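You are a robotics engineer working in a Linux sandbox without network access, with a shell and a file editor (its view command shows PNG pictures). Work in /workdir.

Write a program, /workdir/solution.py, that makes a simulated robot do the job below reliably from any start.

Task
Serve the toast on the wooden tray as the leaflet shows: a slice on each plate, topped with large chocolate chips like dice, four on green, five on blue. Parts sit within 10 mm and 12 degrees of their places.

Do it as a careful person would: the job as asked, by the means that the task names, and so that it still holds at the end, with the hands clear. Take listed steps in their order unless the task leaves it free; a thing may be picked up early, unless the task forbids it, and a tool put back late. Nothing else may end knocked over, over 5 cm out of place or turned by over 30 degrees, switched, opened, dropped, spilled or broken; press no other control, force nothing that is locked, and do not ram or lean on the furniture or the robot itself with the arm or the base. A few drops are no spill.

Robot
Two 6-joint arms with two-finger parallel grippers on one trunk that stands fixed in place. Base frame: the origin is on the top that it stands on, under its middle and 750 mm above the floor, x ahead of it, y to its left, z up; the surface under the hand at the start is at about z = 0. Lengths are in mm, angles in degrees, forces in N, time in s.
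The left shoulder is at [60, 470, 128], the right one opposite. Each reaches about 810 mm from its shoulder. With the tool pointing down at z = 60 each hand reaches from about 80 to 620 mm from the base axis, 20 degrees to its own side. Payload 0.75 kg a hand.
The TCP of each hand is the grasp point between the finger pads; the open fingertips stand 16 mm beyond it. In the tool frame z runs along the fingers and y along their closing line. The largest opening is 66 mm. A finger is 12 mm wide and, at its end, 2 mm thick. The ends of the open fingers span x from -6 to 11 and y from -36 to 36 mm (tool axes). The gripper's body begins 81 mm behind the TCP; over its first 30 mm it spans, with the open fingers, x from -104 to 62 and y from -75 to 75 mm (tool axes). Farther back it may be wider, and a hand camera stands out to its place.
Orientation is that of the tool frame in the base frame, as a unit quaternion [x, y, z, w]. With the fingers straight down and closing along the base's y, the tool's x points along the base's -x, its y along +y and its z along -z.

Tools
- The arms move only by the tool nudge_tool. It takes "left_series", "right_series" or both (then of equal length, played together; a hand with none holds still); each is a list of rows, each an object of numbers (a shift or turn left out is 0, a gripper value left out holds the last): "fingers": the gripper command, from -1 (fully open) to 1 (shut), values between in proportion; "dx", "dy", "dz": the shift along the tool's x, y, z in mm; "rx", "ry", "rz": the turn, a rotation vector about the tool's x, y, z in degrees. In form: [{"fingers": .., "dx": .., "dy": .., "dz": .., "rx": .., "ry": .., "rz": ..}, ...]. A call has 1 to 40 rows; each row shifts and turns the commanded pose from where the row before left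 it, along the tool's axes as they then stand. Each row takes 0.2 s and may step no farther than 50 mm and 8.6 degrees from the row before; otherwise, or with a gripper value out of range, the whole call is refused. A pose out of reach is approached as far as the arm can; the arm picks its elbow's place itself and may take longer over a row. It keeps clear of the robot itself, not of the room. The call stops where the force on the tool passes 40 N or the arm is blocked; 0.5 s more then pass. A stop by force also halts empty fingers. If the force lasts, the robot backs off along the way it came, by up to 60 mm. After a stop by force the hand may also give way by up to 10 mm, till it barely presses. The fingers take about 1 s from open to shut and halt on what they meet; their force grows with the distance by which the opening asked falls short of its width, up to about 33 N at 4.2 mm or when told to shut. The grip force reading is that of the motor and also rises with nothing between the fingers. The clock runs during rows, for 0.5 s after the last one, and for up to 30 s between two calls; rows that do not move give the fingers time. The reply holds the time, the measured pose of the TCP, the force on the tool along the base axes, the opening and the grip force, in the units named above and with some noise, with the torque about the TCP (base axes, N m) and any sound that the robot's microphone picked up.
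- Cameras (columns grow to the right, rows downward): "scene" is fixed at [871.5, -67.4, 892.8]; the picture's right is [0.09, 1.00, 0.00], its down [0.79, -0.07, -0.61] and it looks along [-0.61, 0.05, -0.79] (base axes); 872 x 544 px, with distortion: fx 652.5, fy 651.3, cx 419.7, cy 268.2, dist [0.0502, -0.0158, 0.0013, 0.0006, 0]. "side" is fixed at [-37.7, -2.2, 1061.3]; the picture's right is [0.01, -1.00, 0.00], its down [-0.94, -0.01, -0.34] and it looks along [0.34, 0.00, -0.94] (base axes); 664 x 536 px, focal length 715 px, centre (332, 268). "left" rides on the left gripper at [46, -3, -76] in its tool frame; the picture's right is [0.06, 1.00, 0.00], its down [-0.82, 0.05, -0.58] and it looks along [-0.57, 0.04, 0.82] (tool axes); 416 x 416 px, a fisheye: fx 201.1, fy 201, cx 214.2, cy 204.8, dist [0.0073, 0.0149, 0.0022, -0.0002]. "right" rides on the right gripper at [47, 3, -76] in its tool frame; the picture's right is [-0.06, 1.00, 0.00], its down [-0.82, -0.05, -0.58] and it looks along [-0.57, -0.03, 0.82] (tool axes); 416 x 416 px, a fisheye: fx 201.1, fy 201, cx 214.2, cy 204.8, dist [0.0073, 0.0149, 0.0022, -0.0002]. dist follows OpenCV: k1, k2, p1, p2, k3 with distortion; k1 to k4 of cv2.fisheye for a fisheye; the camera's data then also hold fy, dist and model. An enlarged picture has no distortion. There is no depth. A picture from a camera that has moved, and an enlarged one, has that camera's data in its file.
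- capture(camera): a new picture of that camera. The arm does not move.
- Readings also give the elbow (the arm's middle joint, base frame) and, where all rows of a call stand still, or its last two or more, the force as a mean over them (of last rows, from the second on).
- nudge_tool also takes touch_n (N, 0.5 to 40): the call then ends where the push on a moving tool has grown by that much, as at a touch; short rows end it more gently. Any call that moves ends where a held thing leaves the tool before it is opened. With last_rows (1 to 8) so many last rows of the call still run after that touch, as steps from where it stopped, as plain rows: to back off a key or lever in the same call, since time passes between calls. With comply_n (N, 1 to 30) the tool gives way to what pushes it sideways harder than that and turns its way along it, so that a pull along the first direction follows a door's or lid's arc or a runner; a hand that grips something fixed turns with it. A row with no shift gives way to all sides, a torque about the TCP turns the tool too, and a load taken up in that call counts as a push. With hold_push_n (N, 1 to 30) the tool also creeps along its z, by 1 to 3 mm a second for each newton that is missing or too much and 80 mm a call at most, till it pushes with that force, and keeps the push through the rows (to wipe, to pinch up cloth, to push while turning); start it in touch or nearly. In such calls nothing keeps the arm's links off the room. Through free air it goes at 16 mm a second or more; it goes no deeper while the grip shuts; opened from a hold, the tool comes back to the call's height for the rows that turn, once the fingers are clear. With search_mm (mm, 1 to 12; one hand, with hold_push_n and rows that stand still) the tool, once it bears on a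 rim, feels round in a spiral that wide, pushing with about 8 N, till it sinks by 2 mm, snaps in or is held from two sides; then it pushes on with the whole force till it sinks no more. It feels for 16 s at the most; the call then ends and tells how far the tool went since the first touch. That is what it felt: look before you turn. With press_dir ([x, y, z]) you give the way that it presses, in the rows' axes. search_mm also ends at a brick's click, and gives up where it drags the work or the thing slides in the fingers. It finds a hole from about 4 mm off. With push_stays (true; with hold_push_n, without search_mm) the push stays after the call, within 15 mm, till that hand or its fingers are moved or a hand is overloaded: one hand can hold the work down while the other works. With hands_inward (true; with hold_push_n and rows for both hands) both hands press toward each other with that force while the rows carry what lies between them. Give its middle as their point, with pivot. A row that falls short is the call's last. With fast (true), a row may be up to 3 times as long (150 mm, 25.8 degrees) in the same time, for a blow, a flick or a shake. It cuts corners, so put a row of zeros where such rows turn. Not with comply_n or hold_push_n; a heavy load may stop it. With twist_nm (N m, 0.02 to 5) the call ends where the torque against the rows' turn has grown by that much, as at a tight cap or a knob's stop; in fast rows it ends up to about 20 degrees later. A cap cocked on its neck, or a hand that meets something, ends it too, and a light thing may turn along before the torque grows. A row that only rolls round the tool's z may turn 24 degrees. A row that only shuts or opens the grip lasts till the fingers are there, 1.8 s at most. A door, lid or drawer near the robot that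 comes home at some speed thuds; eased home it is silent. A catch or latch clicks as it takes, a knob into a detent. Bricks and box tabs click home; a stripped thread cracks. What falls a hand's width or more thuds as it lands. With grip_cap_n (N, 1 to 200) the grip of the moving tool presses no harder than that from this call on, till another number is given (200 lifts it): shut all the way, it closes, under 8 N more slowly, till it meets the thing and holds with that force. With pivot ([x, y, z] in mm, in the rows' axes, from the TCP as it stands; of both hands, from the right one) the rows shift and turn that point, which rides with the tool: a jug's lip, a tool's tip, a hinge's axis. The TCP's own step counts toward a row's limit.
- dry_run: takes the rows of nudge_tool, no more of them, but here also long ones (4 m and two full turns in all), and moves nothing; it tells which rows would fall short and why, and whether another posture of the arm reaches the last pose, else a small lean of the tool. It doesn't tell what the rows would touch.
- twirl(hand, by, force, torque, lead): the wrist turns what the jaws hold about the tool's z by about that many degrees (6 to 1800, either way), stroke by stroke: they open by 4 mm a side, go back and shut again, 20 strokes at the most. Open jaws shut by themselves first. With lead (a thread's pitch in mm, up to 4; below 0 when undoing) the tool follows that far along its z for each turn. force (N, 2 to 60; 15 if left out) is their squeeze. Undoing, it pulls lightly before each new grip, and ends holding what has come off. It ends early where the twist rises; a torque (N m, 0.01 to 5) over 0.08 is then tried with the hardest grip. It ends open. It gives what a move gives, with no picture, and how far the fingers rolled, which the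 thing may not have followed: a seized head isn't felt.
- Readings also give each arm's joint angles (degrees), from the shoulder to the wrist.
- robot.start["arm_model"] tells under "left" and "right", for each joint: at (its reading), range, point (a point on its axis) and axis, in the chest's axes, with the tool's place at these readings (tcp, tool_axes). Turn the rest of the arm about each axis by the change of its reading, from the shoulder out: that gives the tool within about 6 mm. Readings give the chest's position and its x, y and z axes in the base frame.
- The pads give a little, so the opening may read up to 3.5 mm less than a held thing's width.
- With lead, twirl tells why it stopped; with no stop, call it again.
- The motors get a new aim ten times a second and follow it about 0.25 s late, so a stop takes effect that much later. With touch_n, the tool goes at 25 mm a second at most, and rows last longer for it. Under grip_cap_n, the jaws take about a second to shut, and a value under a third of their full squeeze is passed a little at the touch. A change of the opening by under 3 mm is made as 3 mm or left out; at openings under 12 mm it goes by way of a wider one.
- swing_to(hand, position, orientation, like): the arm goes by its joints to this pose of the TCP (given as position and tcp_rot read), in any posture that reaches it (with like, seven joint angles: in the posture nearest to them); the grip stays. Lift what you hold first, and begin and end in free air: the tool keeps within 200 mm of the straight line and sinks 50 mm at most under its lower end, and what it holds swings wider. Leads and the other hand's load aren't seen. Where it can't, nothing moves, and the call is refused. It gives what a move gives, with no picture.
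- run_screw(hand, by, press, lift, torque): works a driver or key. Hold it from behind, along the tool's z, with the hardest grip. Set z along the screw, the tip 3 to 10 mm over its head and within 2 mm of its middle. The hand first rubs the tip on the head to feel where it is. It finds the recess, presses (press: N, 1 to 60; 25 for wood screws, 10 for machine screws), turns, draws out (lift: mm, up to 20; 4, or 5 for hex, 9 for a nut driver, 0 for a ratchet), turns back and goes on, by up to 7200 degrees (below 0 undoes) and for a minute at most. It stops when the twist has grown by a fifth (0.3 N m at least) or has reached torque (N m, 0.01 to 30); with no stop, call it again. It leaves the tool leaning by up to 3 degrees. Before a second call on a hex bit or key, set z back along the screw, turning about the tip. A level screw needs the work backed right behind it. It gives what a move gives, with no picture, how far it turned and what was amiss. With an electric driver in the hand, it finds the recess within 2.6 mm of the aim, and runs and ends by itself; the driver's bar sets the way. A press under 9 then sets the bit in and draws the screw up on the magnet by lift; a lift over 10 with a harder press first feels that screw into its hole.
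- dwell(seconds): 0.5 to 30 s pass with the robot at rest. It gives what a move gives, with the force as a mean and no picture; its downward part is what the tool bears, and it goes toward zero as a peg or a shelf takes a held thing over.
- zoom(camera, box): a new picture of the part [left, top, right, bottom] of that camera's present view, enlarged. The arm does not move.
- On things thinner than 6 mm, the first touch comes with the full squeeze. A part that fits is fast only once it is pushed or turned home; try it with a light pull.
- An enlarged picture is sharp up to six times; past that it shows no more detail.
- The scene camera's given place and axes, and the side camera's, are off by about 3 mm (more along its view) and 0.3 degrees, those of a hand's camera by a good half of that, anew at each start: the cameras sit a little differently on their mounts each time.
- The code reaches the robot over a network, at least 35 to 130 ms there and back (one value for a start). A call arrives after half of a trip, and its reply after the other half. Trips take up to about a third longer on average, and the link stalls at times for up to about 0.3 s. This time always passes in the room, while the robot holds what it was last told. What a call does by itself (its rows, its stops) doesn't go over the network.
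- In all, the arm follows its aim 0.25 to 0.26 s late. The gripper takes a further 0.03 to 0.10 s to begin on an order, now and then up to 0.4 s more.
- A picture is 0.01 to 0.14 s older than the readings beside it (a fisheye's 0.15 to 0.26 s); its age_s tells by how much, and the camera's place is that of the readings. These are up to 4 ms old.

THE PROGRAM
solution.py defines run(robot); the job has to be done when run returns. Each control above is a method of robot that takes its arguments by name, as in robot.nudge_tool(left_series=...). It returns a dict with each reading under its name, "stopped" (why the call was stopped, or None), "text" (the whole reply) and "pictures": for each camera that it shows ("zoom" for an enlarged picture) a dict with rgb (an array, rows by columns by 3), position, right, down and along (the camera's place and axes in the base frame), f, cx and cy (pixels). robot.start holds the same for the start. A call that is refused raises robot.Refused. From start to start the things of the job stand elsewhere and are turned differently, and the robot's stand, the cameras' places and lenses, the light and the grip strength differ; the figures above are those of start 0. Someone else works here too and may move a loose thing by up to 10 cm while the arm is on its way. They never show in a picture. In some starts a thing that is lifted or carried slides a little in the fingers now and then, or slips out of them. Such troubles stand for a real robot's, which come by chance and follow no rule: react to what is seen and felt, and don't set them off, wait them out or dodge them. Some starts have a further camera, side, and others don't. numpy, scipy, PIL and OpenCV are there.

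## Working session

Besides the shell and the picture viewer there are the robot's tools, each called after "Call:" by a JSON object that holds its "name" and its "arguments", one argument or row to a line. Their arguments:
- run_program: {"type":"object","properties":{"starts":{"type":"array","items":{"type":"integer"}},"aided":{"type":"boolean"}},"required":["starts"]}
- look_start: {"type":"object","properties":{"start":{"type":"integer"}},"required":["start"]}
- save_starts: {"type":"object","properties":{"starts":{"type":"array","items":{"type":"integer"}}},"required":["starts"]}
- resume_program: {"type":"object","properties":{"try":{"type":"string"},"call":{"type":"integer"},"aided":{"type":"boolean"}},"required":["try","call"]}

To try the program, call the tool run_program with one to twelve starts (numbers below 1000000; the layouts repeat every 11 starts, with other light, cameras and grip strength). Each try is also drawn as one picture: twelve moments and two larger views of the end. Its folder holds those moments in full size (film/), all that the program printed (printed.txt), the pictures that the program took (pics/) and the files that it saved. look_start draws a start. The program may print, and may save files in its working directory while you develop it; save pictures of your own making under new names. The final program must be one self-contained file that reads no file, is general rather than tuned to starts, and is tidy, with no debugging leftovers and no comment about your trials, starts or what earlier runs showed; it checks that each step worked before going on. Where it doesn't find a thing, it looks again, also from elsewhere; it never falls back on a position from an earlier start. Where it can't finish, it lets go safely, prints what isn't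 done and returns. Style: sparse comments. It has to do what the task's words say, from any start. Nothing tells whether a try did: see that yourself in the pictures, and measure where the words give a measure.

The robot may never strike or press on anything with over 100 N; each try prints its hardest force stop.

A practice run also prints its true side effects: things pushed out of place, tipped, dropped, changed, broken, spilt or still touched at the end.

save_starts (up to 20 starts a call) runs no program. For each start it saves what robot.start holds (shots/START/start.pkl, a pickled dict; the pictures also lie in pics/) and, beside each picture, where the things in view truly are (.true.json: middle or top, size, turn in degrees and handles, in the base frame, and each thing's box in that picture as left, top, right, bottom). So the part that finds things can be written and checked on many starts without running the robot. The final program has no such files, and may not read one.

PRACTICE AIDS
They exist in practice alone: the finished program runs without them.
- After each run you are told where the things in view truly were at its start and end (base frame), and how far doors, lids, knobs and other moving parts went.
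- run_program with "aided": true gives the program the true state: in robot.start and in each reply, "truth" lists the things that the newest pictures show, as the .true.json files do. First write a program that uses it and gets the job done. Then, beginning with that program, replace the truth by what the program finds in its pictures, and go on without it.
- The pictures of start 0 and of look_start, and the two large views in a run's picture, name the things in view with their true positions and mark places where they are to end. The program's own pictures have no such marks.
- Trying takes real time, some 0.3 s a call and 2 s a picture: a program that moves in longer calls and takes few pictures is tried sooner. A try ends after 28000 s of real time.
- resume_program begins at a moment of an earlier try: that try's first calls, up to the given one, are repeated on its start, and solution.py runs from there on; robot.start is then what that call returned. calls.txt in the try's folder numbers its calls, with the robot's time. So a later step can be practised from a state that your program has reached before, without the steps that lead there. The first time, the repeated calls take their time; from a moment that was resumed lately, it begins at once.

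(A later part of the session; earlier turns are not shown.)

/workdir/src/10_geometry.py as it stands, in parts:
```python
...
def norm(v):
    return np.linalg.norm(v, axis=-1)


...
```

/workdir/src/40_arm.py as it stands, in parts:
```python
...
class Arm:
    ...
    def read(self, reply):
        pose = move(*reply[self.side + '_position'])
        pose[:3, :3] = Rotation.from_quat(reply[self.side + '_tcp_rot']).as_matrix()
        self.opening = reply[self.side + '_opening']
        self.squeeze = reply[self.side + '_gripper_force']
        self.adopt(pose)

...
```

```bash
cd /workdir && cat dev/hooks.py dev/talk.py dev/ed.py dev/xdrop.py dev/chipdata.py dev/mock.py dev/m1.py dev/replay.py
```

```text
# ---- development hooks
import faulthandler, pickle, traceback
np.set_printoptions(precision=1, suppress=True, linewidth=220)
_plain_run = run
class _Recorder:
    def __init__(s, robot):
        s.robot, s.start, s.Refused, s.log, s.truth, s.t, s.n = robot, robot.start, robot.Refused, [], robot.start.get('truth'), 0, 0
    def __getattr__(s, name):
        def call(**kw):
            if len(s.log) > 2500: raise RuntimeError('too many calls')
            try: r = getattr(s.robot, name)(**kw)
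            except s.robot.Refused as e:
                print('REFUSED', name, e); s.log.append((name, kw, e.args)); raise
            d = {k: v for k, v in r.items() if k != 'pictures'}
            d['pictures'] = {c: {k: v for k, v in p.items() if k != 'rgb'} for c, p in (r.get('pictures') or {}).items()}
            s.log.append((name, kw, d)); s.t = r.get('time_s', s.t)
            if d['pictures']: s.truth = r.get('truth'); s.n += 1
            else: s.last = r
            if r.get('stopped'): print('STOPPED', len(s.log), r['stopped'])
            for line in r['text'].split('\n'):
                if 'sound' in line.lower() or 'heard' in line.lower(): print('SOUND', len(s.log), line)
            return r
        return call
def true_of(robot, key, near):
    c = [t for t in (robot.truth or []) if key in t['name']]
    return min(c, key=lambda t: norm(np.array(t['centre']) - near)) if c else None
def tell(scene, thing, note=''):
    T = thing.at(); c = apply(T, (thing.hulls[0].min(0) + thing.hulls[0].max(0)) / 2); t = true_of(scene.robot, {'rack': 'stand'}.get(thing.name, thing.name), c)
    s = f'[{len(scene.robot.log)} p{scene.robot.n} {scene.robot.t:.0f}s] {note} {thing.name} {c} yaw {bearing(T[:, 0]):.0f} tilt {tilt(T):.0f}'
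    if t: s += f" | true {t['centre']} yaw {t['yaw']} tilt {t['tilt']} z {t['foot_top_z']}"
    print(s)
def run(robot):
    faulthandler.dump_traceback_later(2400, exit=True)
    rec = _Recorder(robot)
    try: _plain_run(rec)
    except Exception as e: print('CRASH', repr(e), [f'{f.name}:{f.lineno}' for f in traceback.extract_tb(e.__traceback__)[-5:]])
    finally:
        faulthandler.cancel_dump_traceback_later()
        print('calls', len(rec.log), 'pics', rec.n, 'time', rec.t)
        if 'JOB' not in globals():
            with open('log.pkl', 'wb') as f: pickle.dump(dict(start=robot.start, log=rec.log), f)


SPY = 0
_diag = open('diag.txt' if 'JOB' not in globals() else '/tmp/diag.txt', 'w')
def note(*a, **k): print(*a, **k, file=_diag, flush=True)


def _wrap(cls, name, before=None, after=None):
    f = getattr(cls, name)
    def g(s, *a, **k):
        if before: before(s, *a, **k)
        r = f(s, *a, **k)
        if after: after(s, r, *a, **k)
        return r
    setattr(cls, name, g)
def _at(s): return f'[{len(s.robot.log)} p{s.robot.n}]'
def _true(s, key, name, spot=(0, 0)):
    place = s.plate_place(name); tr = true_of(s.robot, 'tray', np.zeros(3)); t = true_of(s.robot, key, apply(place, (*spot, 15)))
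    if not tr or not t: return ''
    yaw = tr['yaw'] + 180 * (abs(wrap(tr['yaw'] - bearing(place[:, 0]))) > 90)
    p = apply(inv(move(*tr['centre'][:2]) @ Rz(yaw) @ move(PLATE_PLACES[name] + spot[0], spot[1])), t['centre'])
    return f"T {p[:2]} z{t['foot_top_z'][0]:.0f}-{t['foot_top_z'][1]:.0f} y{wrap(t['yaw'] - yaw):.0f} t{t['tilt']}"
def _looked(s, r, cam):
    bad = [t.name for t, v in r[1].items() if v is False and not t.held()]
    if bad: note(_at(s), cam.name, 'misses', bad)
_wrap(Scene, 'look', after=_looked)
_wrap(Scene, 'refit_if_moved', after=lambda s, r, v, t, fit, *a: r is not fit and note(_at(s), 'refit', t.name, f'{fit.support:.2f}->{r.support:.2f}'))
_wrap(Hands, 'pinch', after=lambda s, r, arm, t, *a, **k: note(f'{arm.side[0]} op {arm.opening}/{arm.squeeze}', end=' '))
_wrap(Hands, 'carry', after=lambda s, r, arm, p: note(f'-> {arm.opening}/{arm.squeeze} h{wrap(bearing(arm.at()[:, 2]) - bearing(s.plate_place("blue")[:, 0])):.0f} l{180 - tilt(arm.at()):.0f}', end=' '))
_wrap(Job, 'set_plate', after=lambda s, r, n: note(_at(s), n, (inv(s.plate_place(n)) @ s.plates[n].at())[:3, 3], _true(s, n, n)))
_wrap(Job, 'set_slice', after=lambda s, r, n: note(_at(s), 'slice', untwist(inv(up(s.plate_place(n), SLICE_ON_PLATE)) @ s.served[n].at()), _true(s, 'slice', n, (0, 2.7))))
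def _chip(s, r, n, spot):
    c = min(s.served[n].chips, key=lambda c: norm(c - s.chip_place(n, spot)), default=np.zeros(3))
    note(_at(s), 'chip', f'm{s.chip_miss(n, spot):.2f}', apply(inv(s.plate_place(n)) @ s.served[n].at(), c)[:2] - spot, _true(s, 'chip', n, spot))
_wrap(Job, 'set_chip', after=_chip)

_lay = Job.lay_slice
def _lay_slice(s, name):
    arm = s.served[name].parent; order = arm.order; out = []
    def spy(rows, **k):
        r = order(rows, **k)
        if arm.at()[2, 3] < 150 and norm((arm.at() - s.slice_place(name))[:2, 3]) < 90:
            s.robot.capture(camera='scene'); P = s.slice_place(name)[:3, 3]; H = Rz(-bearing(arm.at()[:, 2]))
            H = Rz(-bearing(s.slice_place(name)[:, 0]) - 90 * round((bearing(arm.at()[:, 2]) - bearing(s.slice_place(name)[:, 0])) / 90))
            t, p = true_of(s.robot, 'slice', P), true_of(s.robot, name, P)
            if t and p: out.append(f"   {arm.opening:.0f} tip {apply(H, apply(arm.at(), TIP) - P).round()} c {apply(H, t['centre'] - P).round()} t{min(t['tilt'], 180 - t['tilt'])} foot {t['foot_top_z'][0]} pl {apply(H, p['centre'] - P)[:2].round()}")
        return r
    arm.order = spy
    try: _lay(s, name)
    finally: del arm.order; note('\n' + '\n'.join(out))
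if SPY: Job.lay_slice = _lay_slice

_jobs = []
_wrap(Job, 'prepare', before=lambda s: _jobs.append(s))
_run0 = run
def run(robot):
    _run0(robot)
    s = _jobs[0]; th = {}
    for c in s.fixed + [a.camera for a in s.arms]:
        robot.capture(camera=c.name)
        for t in robot.truth or []: th[t['name'], tuple(t['centre'])] = t
    th = list(th.values()); get = lambda k, p: min((t for t in th if k in t['name']), key=lambda t: norm(np.subtract(t['centre'], p)))
    if not th: return
    tr = get('tray', 0); yaw = tr['yaw'] + 180 * (abs(wrap(tr['yaw'] - bearing(s.plate_place('blue')[:, 0]))) > 90); out = []
    for n, u in PLATE_PLACES.items():
        P = move(*tr['centre'][:2]) @ Rz(yaw) @ move(u); p = get(n, 0); t = get('slice', apply(P, (0, 0, 23)))
        ty = t['yaw'] + 180 * (t['tilt'] > 90); S = move(*t['centre'][:2]) @ Rz(ty) @ move(y=-2.7)
        cs = [(get('chip', apply(S, (*q, 35))), q) for q in CHIP_PLACES[n]]
        d = lambda t, T, q=(0, 0): norm(apply(inv(T), t['centre'])[:2] - q)
        out.append(f"plate {d(p, P):.1f} slice {d(t, P, (0, 2.7)):.1f}/{d(p, S):.1f} y{wrap(ty - yaw):.0f} z{t['centre'][2]:.0f} chips {max(d(c, P, q) for c, q in cs):.1f}/{max(d(c, S, q) for c, q in cs):.1f} t{max(c['tilt'] for c, q in cs)}")
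    print('END', ' | '.join(out))
def sub(f,a,b):
    f=[g for g in __import__('glob').glob('/workdir/src/*.py') if f in g][0] if '/' not in f else f
    s=open(f).read(); assert s.count(a)==1,(f,s.count(a),a); open(f,'w').write(s.replace(a,b))
def between(f,a,b,new):
    f=[g for g in __import__('glob').glob('/workdir/src/*.py') if f in g][0]; s=open(f).read()
    assert s.count(a)==1,(s.count(a),a)
    i=s.index(a); j=s.index(b,i) if b else len(s); open(f,'w').write(s[:i]+new+s[j:])

import pickle
def run(robot):
    j = Job(robot); JJ.append(j)
    for arm in j.arms: j.sight_fingers(j.view(arm.camera))
    j.survey(); j.station(REST); arm = j.chip_arm(); rng = np.random.default_rng(int(j.dish.at()[0, 3])); data = []
    def shot(tag, zooms=()):
        v, _ = j.look(arm.camera); j.sight_chips(v, j.dish)
        data.append(dict(tag=tag, pic=v.lens, cam=arm.camera.at(), dish=j.dish.at(), truth=robot.truth, chips=list(j.dish.chips), mask=j.robot_mask(v), white=arm.camera.white, zooms=[]))
        for c in zooms:
            u = v.pixels(apply(inv(arm.camera.at()) @ j.dish.at(), [c + [0, 0, 4]]))[0].round()
            if (abs(u - 208) < 170).all(): data[-1]['zooms'].append(robot.zoom(camera=arm.side, box=[int(u[0] - 35), int(u[1] - 35), int(u[0] + 35), int(u[1] + 35)])['pictures']['zoom'])
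        pickle.dump(data, open('chips.pkl', 'wb'))
    j.inspect(arm, j.dish); todo = list(j.dish.chips); shot('top')
    for n, chip in enumerate(todo[:8]):
        o = max((o for lean in (0, 12) for o in j.chip_options(arm, j.dish, chip, chip_grip(lean))), key=lambda o: o.ease)
        j.go(arm, o.before, CHIP_OPENING); shot('hover', [chip] * (n == 0))
        chip = min(j.dish.chips, key=lambda c: norm(c - chip)); foot = move(*apply(j.dish.at(), chip)); G = up(foot @ o.terms, -2.5)
        arm.arrive(up(G, 12), 1.2); arm.slide(up(G, 5)); arm.fingers(20); s = ''
        for d in (-2, 0, 2, 4, 6, 8):
            arm.slide(up(G, -d)); F = robot.last[arm.side + '_wrist_force'][2]; s += f' {(arm.at() - G)[2, 3]:.1f}({F:.1f})'
            if F > 7: break
        arm.relax(); s += f" R {(arm.at() - G)[2, 3]:.1f}({robot.last[arm.side + '_wrist_force'][2]:.1f})"
        arm.fingers(0, 6); arm.hold(); print(s, arm.opening)
        arm.slide(up(arm.at(), 25)); T = about(apply(arm.at(), TIP), -arm.at()[:3, 1] * 0) @ up(arm.at(), 40 + 10 * (n % 3))
        arm.slide(T); arm.fingers(30, 200)
    m = j.dish.at()[:3, 3]; h = bearing(m - arm.base[:3, 3]); room = Room(j, arm, FULLY_OPEN)
    for dh, lean in ((0, 10), (0, 35), (90, 0), (-90, 0), (90, 30), (-90, 30)):
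        P = aimed(m, h + dh, lean) @ move(-25, 0, -75)
        if room.ease(P): j.go(arm, P, FULLY_OPEN); shot('after')
    print([t['tilt'] for t in robot.truth if 'chip' in t['name']])
JJ = []
exec(open('/workdir/dev/load.py').read())
class Cam:
    def __init__(s,d): s.white=d['white']; s.T=d['cam']; s.parent=None
    def at(s): return s.T
def shots(run):
    for d in pickle.load(open(f'/workdir/runs/{run}/chips.pkl','rb')):
        d['view']=View(Cam(d),d['pic']); td=[t for t in d['truth'] if 'dish' in t['name']]
        off=d['dish'][:3,3]-np.array(td[0]['centre'])*[1,1,0] if td else np.zeros(3)
        d['true']=[dict(t,p=t['centre']+off) for t in d['truth'] if 'chip' in t['name']]
        yield d
"""kinematic mock: perfect beliefs, no pictures"""
exec(open('/workdir/dev/load.py').read())
def _follow(a,path,opening=None,**k):
    a.q=np.array(path[-1]); a.weight=a.torques(a.q); a.rows+=len(path)
    if opening is not None: a.opening=opening
    m=min(map(joint_room,path))
    if m<-5: print('   joint limit',a.side,round(m),a.q)
def _fingers(a,opening,force=None): a.opening=opening or {200:3,5:9}.get(force,14); a.squeeze=3
Arm.relax=lambda a:None; Arm.hold=lambda a:3; Arm.follow=_follow; Arm.fingers=_fingers; Arm.sync=lambda a:None; Arm.rows=0
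Scene.look=lambda s,c:(None,{t:True for t in s.things})
LAY=[((255,17,22),(122,290),(201,-276),(373,320,-109),(482,-259),(473,85)),((281,12,83),(158,305),(148,-307),(377,327,-94),(531,-251),(473,142)),((287,28,177),(172,271),(150,-197),(400,239,-90),(497,-375),(538,-11)),((260,-45,4),(208,301),(278,-294),(426,239,-122),(478,-271),(545,60)),((273,-42,-170),(206,325),(242,-360),(424,167,-104),(457,-321),(522,0)),((269,9,-15),(179,287),(166,-261),(438,263,-106),(439,-389),(520,-14)),((274,-12,1),(163,277),(263,-298),(457,202,-94),(481,-380),(537,-28)),((286,20,174),(214,306),(147,-254),(403,265,-84),(448,-286),(527,82)),((245,0,-90),(18,178),(123,-274),(360,281,-94),(362,-290),(476,28)),((242,9,90),(222,350),(62,-269),(398,302,-85),(379,-348),(480,25)),((266,-14,21),(173,266),(243,-429),(433,266,-107),(501,-343),(535,15))]
def world(n):
    j=Job(Shot(n)); L=LAY[n%11]
    for th,c,dy in zip((j.tray,j.plates['green'],j.plates['blue'],j.rack,j.dish,j.leaflet),L,(0,0,0,90,0,0)):
        th.put(move(*c[:2])@Rz((c+(0,))[2]+dy),np.zeros(6)); th.known=True
    for a in j.arms:
        (x,y,z),h,l=REST; a.follow([a.joints(aimed((x,y*a.sign,z),h,l))])
    return j
Arm.order=Arm.send=lambda *a,**k:None
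exec(open('/workdir/dev/mock.py').read())
def _chips(s,view,surface):
    if surface is s.dish and not hasattr(s,'filled'):
        s.filled=1; surface.chips=[np.r_[47*np.cos(a),47*np.sin(a),4.2] for a in np.arange(7)*2*np.pi/7]+[np.r_[17,0,4.2],np.r_[-17,0,4.2]]
    if isinstance(surface,Slice) and s.chip.rest[2,3]>5 and not s.chip.held():
        p=apply(inv(surface.at())@s.chip.rest,TIP); p[2]=6; surface.chips.append(p)
Scene.sight_chips=_chips; Scene.sight_fingers=lambda s,v:None; Scene.view=lambda s,c:None; Hands.survey=lambda s:None
_c=Hands.carry
def carry(s,arm,places):
    r=_c(s,arm,places); p=[o for o in places if o.terms is r][0]
    print(f'{arm.side[0]}:{arm.load.name[:5]} {p.ease:.2f}', r if isinstance(r,tuple) else f'{180-tilt(r):.0f}',end=' | '); return r
Hands.carry=carry
for n in (map(int,sys.argv[1:]) if sys.argv[1:] else range(11)):
    j=world(n); t0=time.time(); j.plates['green'].hues=[1]; j.plates['blue'].hues=[0]
    try: j.serve()
    except Trouble as e: print('FAIL',e)
    print(f'\n== {n} end {j.end} rows {j.left.rows+j.right.rows} {time.time()-t0:.1f}s')
"""python3 dev/replay.py RUN [x-file] : re-run the program on a run's recorded replies"""
exec(open('/workdir/dev/load.py').read())
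class Replay:
    replay=True
    class Refused(Exception): pass
    def __init__(s,d):
        L=pickle.load(open(f'{d}/log.pkl','rb')); s.start=L['start']; s.log=L['log']; s.i=0
        s.files=sorted((f for f in glob.glob(f'{d}/pics/*.png') if '/000_' not in f),key=lambda f:int(f.split('/')[-1].split('_')[0])); k=0
        for name,kw,r in s.log:
            if isinstance(r,dict) and r['pictures']: r['file']=s.files[k] if k<len(s.files) else None; k+=1; r['pic']=k
    def __getattr__(s,name):
        def call(**kw):
            pic=name in('capture','zoom')
            if pic:
                while s.i<len(s.log) and s.log[s.i][0] not in('capture','zoom'):
                    if isinstance(s.log[s.i][2],dict):
                        for a in JOB[0].arms: a.read(s.log[s.i][2])
                    s.i+=1
            if s.i>=len(s.log): raise SystemExit('log ends')
            n,k,r=s.log[s.i]
            if not pic and n in('capture','zoom'): return dict(s.lastmove,stopped=None)
            s.i+=1
            if isinstance(r,tuple): raise s.Refused(*r)
            if pic:
                if k['camera']!=kw['camera']: raise SystemExit(f'diverged at {s.i}')
                r=dict(r,pictures={c:dict(p,rgb=cv2.imread(r['file'])[...,::-1]) for c,p in r['pictures'].items()})
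            else: s.lastmove=r
            return r
        return call
JOB=[]; IMS={}
_i=Scene.__init__
def _init(s,r): JOB.append(s); _i(s,r)
Scene.__init__=_init
_v=Scene.view; _last=[]
def flush(s):
    for n,v in _last:
        if not WANT or n in WANT: im=overlay(s,v); cv2.putText(im,str(n),(4,16),0,.55,(255,255,0),2); IMS[n]=im
    _last.clear()
def _view(s,c):
    v=_v(s,c); _last.append((s.robot.n,v)); return v
Scene.view=_view
_s=Arm.send
def _send(a,*p,**k): flush(JOB[0]); return _s(a,*p,**k)
Arm.send=_send
def parse(a): return [n for p in a.split(',') for n in (range(int(p.split('-')[0]),int(p.split('-')[-1])+1))]
if __name__=='__main__':
    WANT=parse(sys.argv[2])
    for f in sys.argv[3:]+['/workdir/dev/hooks.py']: exec(compile(open(f).read(),f,'exec'))
    try: run(Replay('/workdir/runs/'+sys.argv[1]))
    except SystemExit as e: print(e)
    flush(JOB[0]); ims=[cv2.resize(i,(416,260),interpolation=cv2.INTER_AREA) if i.shape[1]>416 and any(j.shape[1]==416 for j in IMS.values()) and len(IMS)>4 else i for i in IMS.values()]
    if ims: sheet(ims,4 if max(i.shape[1] for i in ims)==416 else 2)
```

```bash
cd /workdir && cat runs/030_start20/printed.txt runs/030_start23/printed.txt; cat dev/load.py; for s in 22 24 29 30; do echo "== $s"; cat runs/029_start$s/printed.txt | head -20; head -8 runs/029_start$s/diag.txt | cut -c1-220; done
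```

```text
 1.8(1.3) 1.2(4.6) 0.4(15.8) R 0.9(5.1) 15.0
 1.5(2.4) 1.4(4.7) 1.0(17.0) R 1.5(1.2) 14.6
 1.8(2.4) 1.6(10.7) R 1.8(2.3) 16.0
SOUND 75 heard: thud
 1.1(1.1) 0.8(6.9) 0.7(12.8) R 0.9(7.1) 15.0
 3.0(1.5) 1.3(3.1) 0.9(11.6) R 1.3(1.5) 16.2
 2.1(1.7) 1.5(7.5) R 1.8(0.6) 15.5
 2.2(0.2) 1.4(5.7) 1.2(12.7) R 1.7(4.6) 15.8
 1.4(1.8) 1.2(8.6) R 1.4(3.6) 16.2
[126, 0, 123, 126, 124, 0, 127, 0, 130]
calls 175 pics 26 time 301.3
 1.6(2.2) 0.8(2.1) 0.4(9.1) R 0.7(2.6) 16.0
 3.0(0.1) 0.7(4.4) 0.5(10.1) R 1.1(-0.9) 16.2
 2.6(1.1) 1.0(2.8) 0.9(5.1) 0.8(11.0) R 1.2(3.4) 14.8
SOUND 80 heard: thud
 2.4(1.9) 1.0(0.5) 0.7(6.1) 0.5(10.5) R 0.8(4.9) 16.0
 1.2(-0.8) 0.9(4.4) 0.6(10.3) R 0.9(3.1) 14.8
 2.4(1.2) 0.5(4.8) 0.4(5.5) 0.3(9.9) R 0.6(3.1) 15.4
 10.1(13.7) R 10.6(4.5) 0.0
 1.8(1.5) 0.9(5.0) 0.7(8.7) R 1.0(3.5) 16.2
[124, 0, 0, 0, 0, 0, 0, 0, 0]
calls 188 pics 27 time 254.1
import glob,pickle,json,sys,time
for _f in sorted(glob.glob('/workdir/src/*.py')): exec(compile(open(_f).read(),_f,'exec'))
np.set_printoptions(precision=1, suppress=True, linewidth=220)
time.sleep=lambda s:None
def truth(s):
    th={}
    for f in glob.glob(f'/workdir/shots/{s}/pics/*.true.json'):
        for t in json.load(open(f))['things']: th[(t['name'],tuple(t['centre']))]=t
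    return list(th.values())
class Shot:
    Refused=Exception
    def __init__(s,n): s.start=pickle.load(open(f'/workdir/shots/{n}/start.pkl','rb'))
    def capture(s,camera): return s.start
def overlay(scene,view,k=1,mask=True):
    im=np.ascontiguousarray(view.lens['rgb']).copy()
    im=cv2.resize(im,None,fx=k,fy=k,interpolation=cv2.INTER_CUBIC)
    into=inv(view.camera.at())
    for t in scene.things:
        if t.known:
            for h in t.shapes():
                b=apply(into@t.at(),h)
                if unit(b)[:,2].max()>.1:
                    for u in view.pixels(silhouette(b,4)[0]):
                        u=np.int32(np.round((u+.5)*k-.5))
                        if 0<=u[0]<im.shape[1] and 0<=u[1]<im.shape[0]: cv2.circle(im,tuple(map(int,u)),1 if k>1 else 0,(255,0,255),-1)
    if mask:
        m=cv2.resize(scene.robot_mask(view,0),None,fx=k,fy=k,interpolation=cv2.INTER_NEAREST)
        im[(m>0)&(cv2.erode(m,np.ones((3,3)))==0)]=(0,255,0)
    return im
def sheet(ims,cols,name='/workdir/pics/m.png',scale=1):
    h=max(i.shape[0] for i in ims); w=max(i.shape[1] for i in ims)
    S=np.zeros((h*((len(ims)+cols-1)//cols),w*cols,3),np.uint8)
    for n,i in enumerate(ims): S[n//cols*h:n//cols*h+i.shape[0],n%cols*w:n%cols*w+i.shape[1]]=i
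    if scale!=1: S=cv2.resize(S,None,fx=scale,fy=scale,interpolation=cv2.INTER_AREA)
    cv2.imwrite(name,S[...,::-1])
== 22
blue plate on the tray: the blue plate cannot be reached; looking again
blue plate on the tray: the blue plate cannot be reached; looking again
blue plate on the tray: the blue plate cannot be reached; looking again
blue plate on the tray: the blue plate cannot be reached; looking again
blue plate on the tray: the blue plate cannot be reached; looking again
blue plate on the tray: the blue plate cannot be reached; looking again
Stopped: no success with: blue plate on the tray
Not done: blue plate on the tray, slice on the green plate, slice on the blue plate, chip 1 on green, chip 2 on green, chip 3 on green, chip 4 on green, chip 1 on blue, chip 2 on blue, chip 3 on blue, chip 4 on blue, chip 5 on blue
END plate 3.5 slice 275.4/276.5 y49 z67 chips 325.3/566.3 t0 | plate 11.1 slice 383.6/376.5 y49 z67 chips 385.8/592.5 t0
calls 173 pics 52 time 303.1
[14 p8] refit green plate 0.74->0.89
l op 5.7/33.0 -> 3.4/33.5 h171 l45 [48 p17] green [-0.   2.9  0.3] T [0.4 3.4] z5-24 y-138 t0
r op 4.6/33.0 -> 3.0/32.9 h-50 l45 [78 p24] blue [-10.    3.8   0.2] T [-10.4   3.8] z5-24 y-138 t0
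== 24
blue plate on the tray: the blue plate cannot be reached; looking again
STOPPED 141 stopped in row 2 (left hand): the held thing left the tool; the commanded pose is now the measured one
STOPPED 326 stopped in row 4 (right hand): the held thing left the tool; the commanded pose is now the measured one
chip 3 on blue: stopped in row 4 (right hand): the held thing left the tool; the commanded pose is now the measured one; looking again
STOPPED 356 stopped in row 4 (right hand): the held thing left the tool; the commanded pose is now the measured one
chip 3 on blue: stopped in row 4 (right hand): the held thing left the tool; the commanded pose is now the measured one; looking again
STOPPED 386 stopped in row 3 (right hand): the held thing left the tool; the commanded pose is now the measured one
chip 3 on blue: stopped in row 3 (right hand): the held thing left the tool; the commanded pose is now the measured one; looking again
The toast is served.
END plate 2.8 slice 6.2/3.5 y0 z23 chips 4.8/3.0 t1 | plate 4.9 slice 6.2/3.3 y-2 z23 chips 7.8/4.3 t1
calls 500 pics 91 time 871.2
l op 4.5/33.3 -> 2.7/33.1 h-150 l45 [49 p17] green [4.4 1.3 0.3] T [4.7 3. ] z5-24 y-49 t0
[60 p19] green [0.8 1.8 1.6] T [-0.3  2.8] z5-24 y-50 t0
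r op 5.4/33.2 -> 3.0/33.3 h131 l45 [89 p26] blue [-4.8  0.7  0.1] T [-4.9 -0. ] z5-24 y-7 t0
l op 11.7/1.9 -> 11.7/1.9 h-111 l47 [132 p36] slice [-0.8  5.7  1.8  1.8  0.7  0.1] T [-1.6  6. ] z16-30 y-180 t180
l op 11.7/1.8 -> 11.7/1.7 h-90 l45 [161 p42] slice [-4.7  4.3  2.5  1.4  0.2 -1.3] T [-5.2  3.3] z16-30 y-2 t1
r op 14.7/6.3 -> 14.7/6.2 h176 l1 [191 p46] chip m0.20 [0.7 1.3] T [-0.7  3.5] z29-41 y-102 t1
r op 15.9/7.0 -> 15.9/7.1 h125 l1 [213 p49] chip m0.21 [-0.7  1. ] T [-1.6  3. ] z29-41 y-148 t1
r op 16.2/6.4 -> 16.2/6.3 h123 l1 [235 p52] chip m0.13 [-1.  4.] T [-2.   4.4] z29-41 y-34 t1
== 29
blue plate on the tray: the blue plate cannot be reached; looking again
The toast is served.
END plate 2.9 slice 2.9/5.4 y-1 z22 chips 4.9/2.8 t1 | plate 4.8 slice 4.2/0.9 y3 z23 chips 5.1/4.6 t0
calls 418 pics 76 time 734.3
l op 5.5/22.7 -> 3.5/22.7 h-131 l45 [46 p17] green [-2.7  0.1  0.3] T [-2.6  1.3] z5-24 y171 t0
r op 5.5/23.4 -> 3.1/23.5 h130 l45 [66 p23] right misses ['rack']
[77 p24] blue [-4.8  1.6 -0. ] T [-4.7  1. ] z5-24 y68 t0
l op 9.8/1.8 -> 9.8/1.3 h-110 l47 [145 p34] slice [-2.5  7.7  0.1  2.1  0.4 -1.5] T [-2.5  7.6] z15-29 y178 t179
[156 p36] slice [-0.9  2.8  0.4  2.3  0.7 -0.2] T [-1.   2.8] z15-29 y179 t179
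l op 11.7/1.8 -> 11.7/1.5 h-91 l52 [187 p42] slice [-4.3  2.8  2.6  0.4 -0.6  3.8] T [-4.   1.4] z16-30 y3 t0
r op 15.2/5.6 -> 15.2/5.7 h178 l0 [215 p46] chip m0.13 [1.  1.5] T [1.3 3.3] z27-39 y-143 t1
r op 16.4/6.3 -> 16.4/5.6 h-127 l0 [240 p49] chip m0.35 [-3.1 -0.9] T [-2.1 -0. ] z27-39 y-6 t1
== 30
blue plate on the tray: the blue plate cannot be reached; looking again
chip 2 on green: the fingers missed the chip; looking again
The toast is served.
END plate 3.2 slice 3.4/6.3 y-1 z23 chips 4.5/3.6 t1 | plate 7.1 slice 1.2/6.3 y0 z23 chips 2.2/3.4 t1
calls 413 pics 81 time 786.1
l op 5.3/33.1 -> 3.0/32.8 h50 l45 [49 p17] green [ 0.4 -2.2  0.3] T [ 0. -3.] z5-24 y42 t0
r op 5.3/33.2 -> 3.2/32.7 h130 l45 [79 p24] blue [-4.4  2.   0.3] T [-3.  1.] z5-24 y-30 t0
l op 11.5/1.5 -> 11.5/1.7 h-69 l47 [124 p34] slice [ 1.5  3.9  1.4  2.4  1.1 -1.1] T [2.  2.3] z16-31 y-1 t1
l op 11.5/1.4 -> 11.5/2.1 h-51 l53 [155 p40] slice [-3.7  8.   1.5  2.2  1.5  1.1] T [-3.   6.3] z16-31 y0 t1
[166 p42] slice [-1.2  0.5  2.1  2.2 -1.3 -0.2] T [-2.  -0.7] z16-31 y0 t1
r op 14.5/5.7 -> 14.5/6.1 h150 l24 [193 p46] chip m0.09 [0.2 1.6] T [-2.  1.] z29-41 y3 t1
r op 15.4/4.9 -> 15.4/4.6 h136 l11 [242 p54] chip m0.18 [-0.8  1.4] T [-2.  1.] z30-41 y-71 t1
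r op 16.1/5.0 -> 16.1/4.8 h165 l12 [264 p57] chip m0.11 [1.3 2.1] T [-1.  1.] z29-40 y-105 t1
```

```bash
cd /workdir && cat > dev/plates.py <<'E'
import re,glob,sys,numpy as np
for f in sorted(sum((glob.glob(f'/workdir/runs/{p}*/diag.txt') for p in sys.argv[1:]),[])):
    s=open(f).read()
    for m in re.finditer(r'([lr]) op ([\d.]+)/([\d.]+) -> ([\d.]+)/([\d.]+) h(-?\d+) l4\d (?:\[[^\]]*\] [^\n]*\n)*?\[(\d+) p\d+\] (green|blue) \[([^\]]*)\] T \[([^\]]*)\]',s):
        if float(m[2])>8: continue
        h=np.radians(int(m[6])); e=np.array(m[10].split(),float); b=np.array(m[9].split(),float)[:2]
        print(f.split('/')[-2],m[1],m[8],m[2],m[4],m[5],'h',m[6],'call',m[7],'along %.1f lat %.1f'%(e@[np.cos(h),np.sin(h)],e@[-np.sin(h),np.cos(h)]),'uv',e,'belief err %.1f'%np.linalg.norm(e-b))
E
python3 dev/plates.py 027 028 029
```

```text
027_start12 l green 5.9 3.3 25.1 h -50 call 50 along 2.1 lat 1.5 uv [ 2.5 -0.6] belief err 0.2
027_start12 r blue 5.6 3.0 24.7 h 129 call 79 along 1.8 lat -0.7 uv [-0.6  1.8] belief err 1.3
027_start14 l green 4.4 2.9 33.3 h -130 call 47 along 2.4 lat -1.0 uv [-2.3 -1.2] belief err 0.6
027_start14 r blue 5.1 3.3 32.9 h 140 call 78 along 1.1 lat 1.5 uv [-1.8 -0.5] belief err 1.9
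027_start16 l green 5.1 3.0 30.3 h -131 call 49 along 3.0 lat -2.1 uv [-3.6 -0.9] belief err 0.5
027_start16 r blue 5.1 3.0 30.0 h 131 call 82 along 4.1 lat -0.6 uv [-2.2  3.5] belief err 0.5
027_start19 l green 5.5 2.9 33.2 h 50 call 48 along 0.8 lat 0.6 uv [0. 1.] belief err 0.7
027_start19 r blue 5.0 2.9 32.6 h 130 call 78 along 2.2 lat -0.5 uv [-1.  2.] belief err 1.1
027_start4 l green 5.9 3.2 23.5 h -130 call 46 along -1.0 lat 3.7 uv [ 3.5 -1.6] belief err 1.8
027_start4 r blue 5.6 3.1 24.0 h 120 call 76 along -0.1 lat -1.6 uv [1.4 0.7] belief err 1.0
027_start7 l green 5.3 3.3 27.7 h -131 call 47 along -1.5 lat 0.7 uv [1.5 0.7] belief err 2.0
027_start7 r blue 4.0 2.6 28.9 h 130 call 82 along 2.9 lat -0.1 uv [-1.8  2.3] belief err 1.0
028_start12 l green 5.6 3.3 24.8 h -50 call 50 along 3.7 lat 0.4 uv [ 2.7 -2.6] belief err 0.3
028_start12 r blue 5.3 3.0 25.0 h 130 call 81 along 1.2 lat -1.5 uv [0.4 1.9] belief err 1.1
028_start13 l green 5.0 3.0 32.7 h -151 call 52 along 7.8 lat -2.4 uv [-8.  -1.7] belief err 2.0
028_start13 r blue 5.4 3.0 33.2 h 130 call 93 along 2.7 lat 1.5 uv [-2.9  1.1] belief err 1.5
028_start16 l green 5.3 3.2 29.6 h -131 call 48 along -5.8 lat 2.7 uv [5.8 2.6] belief err 0.4
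028_start16 r blue 5.3 3.0 29.9 h 130 call 91 along 3.2 lat -0.1 uv [-2.   2.5] belief err 0.8
028_start4 l green 5.8 3.2 24.3 h -130 call 47 along -0.1 lat 2.0 uv [ 1.6 -1.2] belief err 2.2
028_start4 r blue 5.4 3.1 24.1 h 120 call 77 along -3.8 lat 0.2 uv [ 1.7 -3.4] belief err 0.9
029_start12 l green 5.6 3.3 24.8 h -50 call 50 along -6.0 lat 2.0 uv [-2.3  5.9] belief err 0.4
029_start12 r blue 5.3 3.0 25.3 h 130 call 90 along 2.1 lat -2.0 uv [0.2 2.9] belief err 0.9
029_start20 l green 3.9 2.6 32.9 h 50 call 47 along -0.8 lat -0.6 uv [ 0. -1.] belief err 1.7
029_start20 r blue 4.9 2.7 32.8 h -130 call 81 along 1.4 lat -0.1 uv [-1. -1.] belief err 1.8
029_start21 r blue 3.1 2.1 32.9 h -49 call 110 along 8.7 lat -11.2 uv [ -2.8 -13.9] belief err 1.2
029_start22 l green 5.7 3.4 33.5 h 171 call 48 along 0.1 lat -3.4 uv [0.4 3.4] belief err 0.6
029_start22 r blue 4.6 3.0 32.9 h -50 call 78 along -9.6 lat -5.5 uv [-10.4   3.8] belief err 0.4
029_start23 l green 6.4 3.4 33.2 h 130 call 48 along -0.4 lat 1.0 uv [-0.5 -0.9] belief err 1.2
029_start23 r blue 5.3 2.8 33.1 h 130 call 78 along -0.2 lat 1.8 uv [-1.2 -1.3] belief err 1.3
029_start24 l green 4.5 2.7 33.1 h -150 call 49 along -5.6 lat -0.2 uv [4.7 3. ] belief err 1.7
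029_start24 r blue 5.4 3.0 33.3 h 131 call 89 along 3.2 lat 3.7 uv [-4.9 -0. ] belief err 0.7
029_start25 l green 5.1 2.9 26.0 h -130 call 47 along 1.2 lat 0.6 uv [-0.3 -1.3] belief err 0.8
029_start25 r blue 6.4 3.5 26.0 h 140 call 77 along 0.9 lat 0.2 uv [-0.8  0.4] belief err 1.9
029_start26 l green 5.4 3.1 33.6 h -130 call 47 along 2.6 lat 1.3 uv [-0.7 -2.8] belief err 0.2
029_start26 r blue 5.1 2.7 33.0 h 120 call 77 along 4.6 lat 1.0 uv [-3.2  3.5] belief err 1.2
029_start27 l green 5.4 3.1 24.8 h -131 call 52 along 3.7 lat 2.3 uv [-0.7 -4.3] belief err 0.5
029_start27 r blue 5.6 3.1 25.0 h 130 call 93 along 2.8 lat -1.0 uv [-1.   2.8] belief err 1.3
029_start28 l green 4.6 3.0 28.3 h -130 call 46 along 1.9 lat 0.3 uv [-1.  -1.6] belief err 0.4
029_start28 r blue 5.4 3.5 28.1 h 130 call 77 along 1.9 lat -0.3 uv [-1.   1.6] belief err 0.7
029_start29 l green 5.5 3.5 22.7 h -131 call 46 along 0.7 lat -2.8 uv [-2.6  1.3] belief err 1.2
029_start29 r blue 5.5 3.1 23.5 h 130 call 77 along 3.8 lat 3.0 uv [-4.7  1. ] belief err 0.6
029_start30 l green 5.3 3.0 32.8 h 50 call 49 along -2.3 lat -1.9 uv [ 0. -3.] belief err 0.9
029_start30 r blue 5.3 3.2 32.7 h 130 call 79 along 2.7 lat 1.7 uv [-3.  1.] belief err 1.7
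```

```bash
cd /workdir && cat dev/moves.py dev/calls.py; python3 dev/calls.py 029_start22 62-78; python3 dev/moves.py 029_start22 62-78 blue; python3 dev/calls.py 029_start12 39-50;  python3 dev/moves.py 029_start12 36-50 green
```

```text
"""python3 dev/moves.py RUN [from-to calls] [key] : true changes of things between pictures"""
import pickle,sys,numpy as np
L=pickle.load(open(f'/workdir/runs/{sys.argv[1]}/log.pkl','rb'))['log']
a,b=map(int,sys.argv[2].split('-')) if len(sys.argv)>2 else (0,9999)
keys=sys.argv[3:] or ['plate','tray','dish','stand']
last={};p=0
for i,(n,k,r) in enumerate(L,1):
    if n!='capture': continue
    p+=1; out=[]
    for t in r['truth']:
        if not any(q in t['name'] for q in keys): continue
        old=last.setdefault(t['name'],[])
        many='slice' in t['name'] or 'chip' in t['name']
        if not old or min(np.linalg.norm(np.subtract(t['centre'],o)) for o in (old if many else old[-1:]))>1.5:
            old.append(t['centre']); out.append(f"{t['name'].split()[-2 if 'plate' in t['name'] else -1]} {[int(v) for v in t['centre']]} y{t['yaw']:.0f} t{t['tilt']}")
    if out and a<=i<=b: print(i,f'p{p}',k['camera'],*out)
import pickle,sys
L=pickle.load(open(f'/workdir/runs/{sys.argv[1]}/log.pkl','rb'))['log']
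a,b=map(int,sys.argv[2].split('-'))
for i in range(a,min(b,len(L))+1):
    n,k,r=L[i-1]
    if n in('capture','zoom') or not isinstance(r,dict): print(i,n,k.get('camera')); continue
    h=k.get('hand') or ('left' if 'left_series' in k else 'right'); rows=k.get(h+'_series',[])
    print(i,h,len(rows),[round(x['fingers'],2) for x in rows if 'fingers' in x],r['time_s'],r[h+'_position'],'F',r[h+'_wrist_force'],'op',r[h+'_opening'],r[h+'_gripper_force'],[round(q) for q in r[h+'_joint angles']],r['stopped'] or '')
    if len(sys.argv)>3: print('   ',r['text'][-300:])
62 right 1 [] 128.7 [260.6, -320.0, 19.6] F [0.2, -0.7, 2.7] op 4.6 33.0 [10, 14, 0, 129, 36, 71, -63] 
63 right 10 [] 131.3 [259.4, -318.9, 75.0] F [1.0, -0.4, -3.2] op 3.0 32.9 [10, 6, 0, 127, 35, 80, -57] 
64 capture right
65 right 25 [] 137.5 [244.2, -42.0, 84.3] F [1.6, 1.8, 0.8] op 3.0 32.9 [49, 29, 0, 87, 46, 77, -29] 
66 capture scene
67 capture side
68 capture right
69 right 3 [] 140.3 [258.6, -43.4, 76.9] F [-3.0, -3.5, 0.0] op 3.0 33.4 [48, 31, 0, 86, 45, 77, -30] 
70 right 2 [] 141.3 [256.5, -43.6, 75.6] F [-0.4, -0.2, -1.2] op 3.0 32.4 [48, 31, 0, 86, 45, 77, -30] 
71 right 5 [] 142.9 [257.3, -41.4, 43.0] F [0.2, 0.6, 2.1] op 3.4 32.8 [48, 34, 0, 88, 47, 74, -34] 
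72 right 3 [] 144.1 [257.7, -41.8, 35.0] F [1.9, -0.3, 4.0] op 3.8 33.1 [48, 35, 0, 88, 47, 73, -35] 
73 right 2 [] 145.1 [257.7, -42.0, 35.1] F [-0.9, -1.8, 1.6] op 3.8 32.7 [48, 35, 0, 88, 47, 73, -35] 
74 right 2 [0.52] 146.3 [258.8, -41.7, 34.4] F [1.2, 2.2, -1.0] op 16.0 0.1 [48, 35, 0, 88, 46, 73, -35] 
75 right 2 [0.15] 147.3 [260.3, -42.5, 39.7] F [-0.1, 0.7, -1.6] op 27.7 0.1 [48, 34, 0, 88, 46, 73, -34] 
76 right 8 [] 149.5 [284.4, -56.7, 67.5] F [-0.2, 0.6, -2.5] op 27.7 0.0 [45, 33, 0, 84, 44, 79, -33] 
77 right 8 [] 151.7 [284.2, -57.2, 127.6] F [0.5, -0.3, -1.9] op 27.7 0.1 [44, 28, 0, 80, 44, 85, -27] 
78 capture right
64 p20 right blue [201, -277, 49] y53 t14
66 p21 scene blue [179, -16, 54] y64 t15
78 p24 right blue [191, -13, 15] y64 t0
39 capture left
40 left 3 [] 106.7 [361.6, 132.6, 74.8] F [-1.8, -0.1, 0.5] op 3.3 25.4 [31, 33, 0, 83, 41, 85, -36] 
41 left 2 [] 107.7 [359.1, 130.5, 76.3] F [-2.1, 1.4, -1.8] op 3.3 24.6 [32, 33, 0, 82, 41, 86, -35] 
42 left 2 [] 108.8 [362.1, 132.0, 75.5] F [3.5, -1.8, -1.2] op 3.3 25.4 [31, 33, 0, 83, 41, 85, -36] 
43 left 5 [] 110.4 [363.0, 130.7, 42.8] F [1.0, 0.3, 3.3] op 4.0 25.1 [31, 36, 0, 84, 42, 82, -39] 
44 left 3 [] 111.6 [361.8, 131.4, 33.1] F [1.1, -0.1, 3.2] op 4.6 24.9 [31, 37, 0, 85, 42, 81, -40] 
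45 left 2 [] 112.7 [361.7, 131.5, 33.2] F [-2.3, 1.7, 2.3] op 4.6 24.6 [31, 37, 0, 85, 42, 81, -39] 
46 left 2 [0.52] 113.9 [363.1, 131.5, 33.9] F [-2.7, 0.7, -0.8] op 15.5 0.0 [31, 37, 0, 84, 42, 81, -39] 
47 left 2 [0.15] 114.9 [366.2, 132.8, 38.4] F [-0.2, -0.4, -2.5] op 27.7 0.1 [31, 37, 0, 83, 42, 82, -38] 
48 left 8 [] 117.2 [388.2, 148.6, 67.9] F [-0.7, -0.4, -2.6] op 27.7 0.2 [28, 36, 0, 78, 40, 88, -37] 
49 left 8 [] 119.4 [386.2, 150.6, 126.6] F [0.6, -0.8, -2.0] op 27.7 0.0 [28, 32, 0, 74, 40, 95, -31] 
50 capture left
37 p14 scene green [291, 94, 47] y-89 t19
50 p17 left green [297, 94, 15] y-89 t0
```

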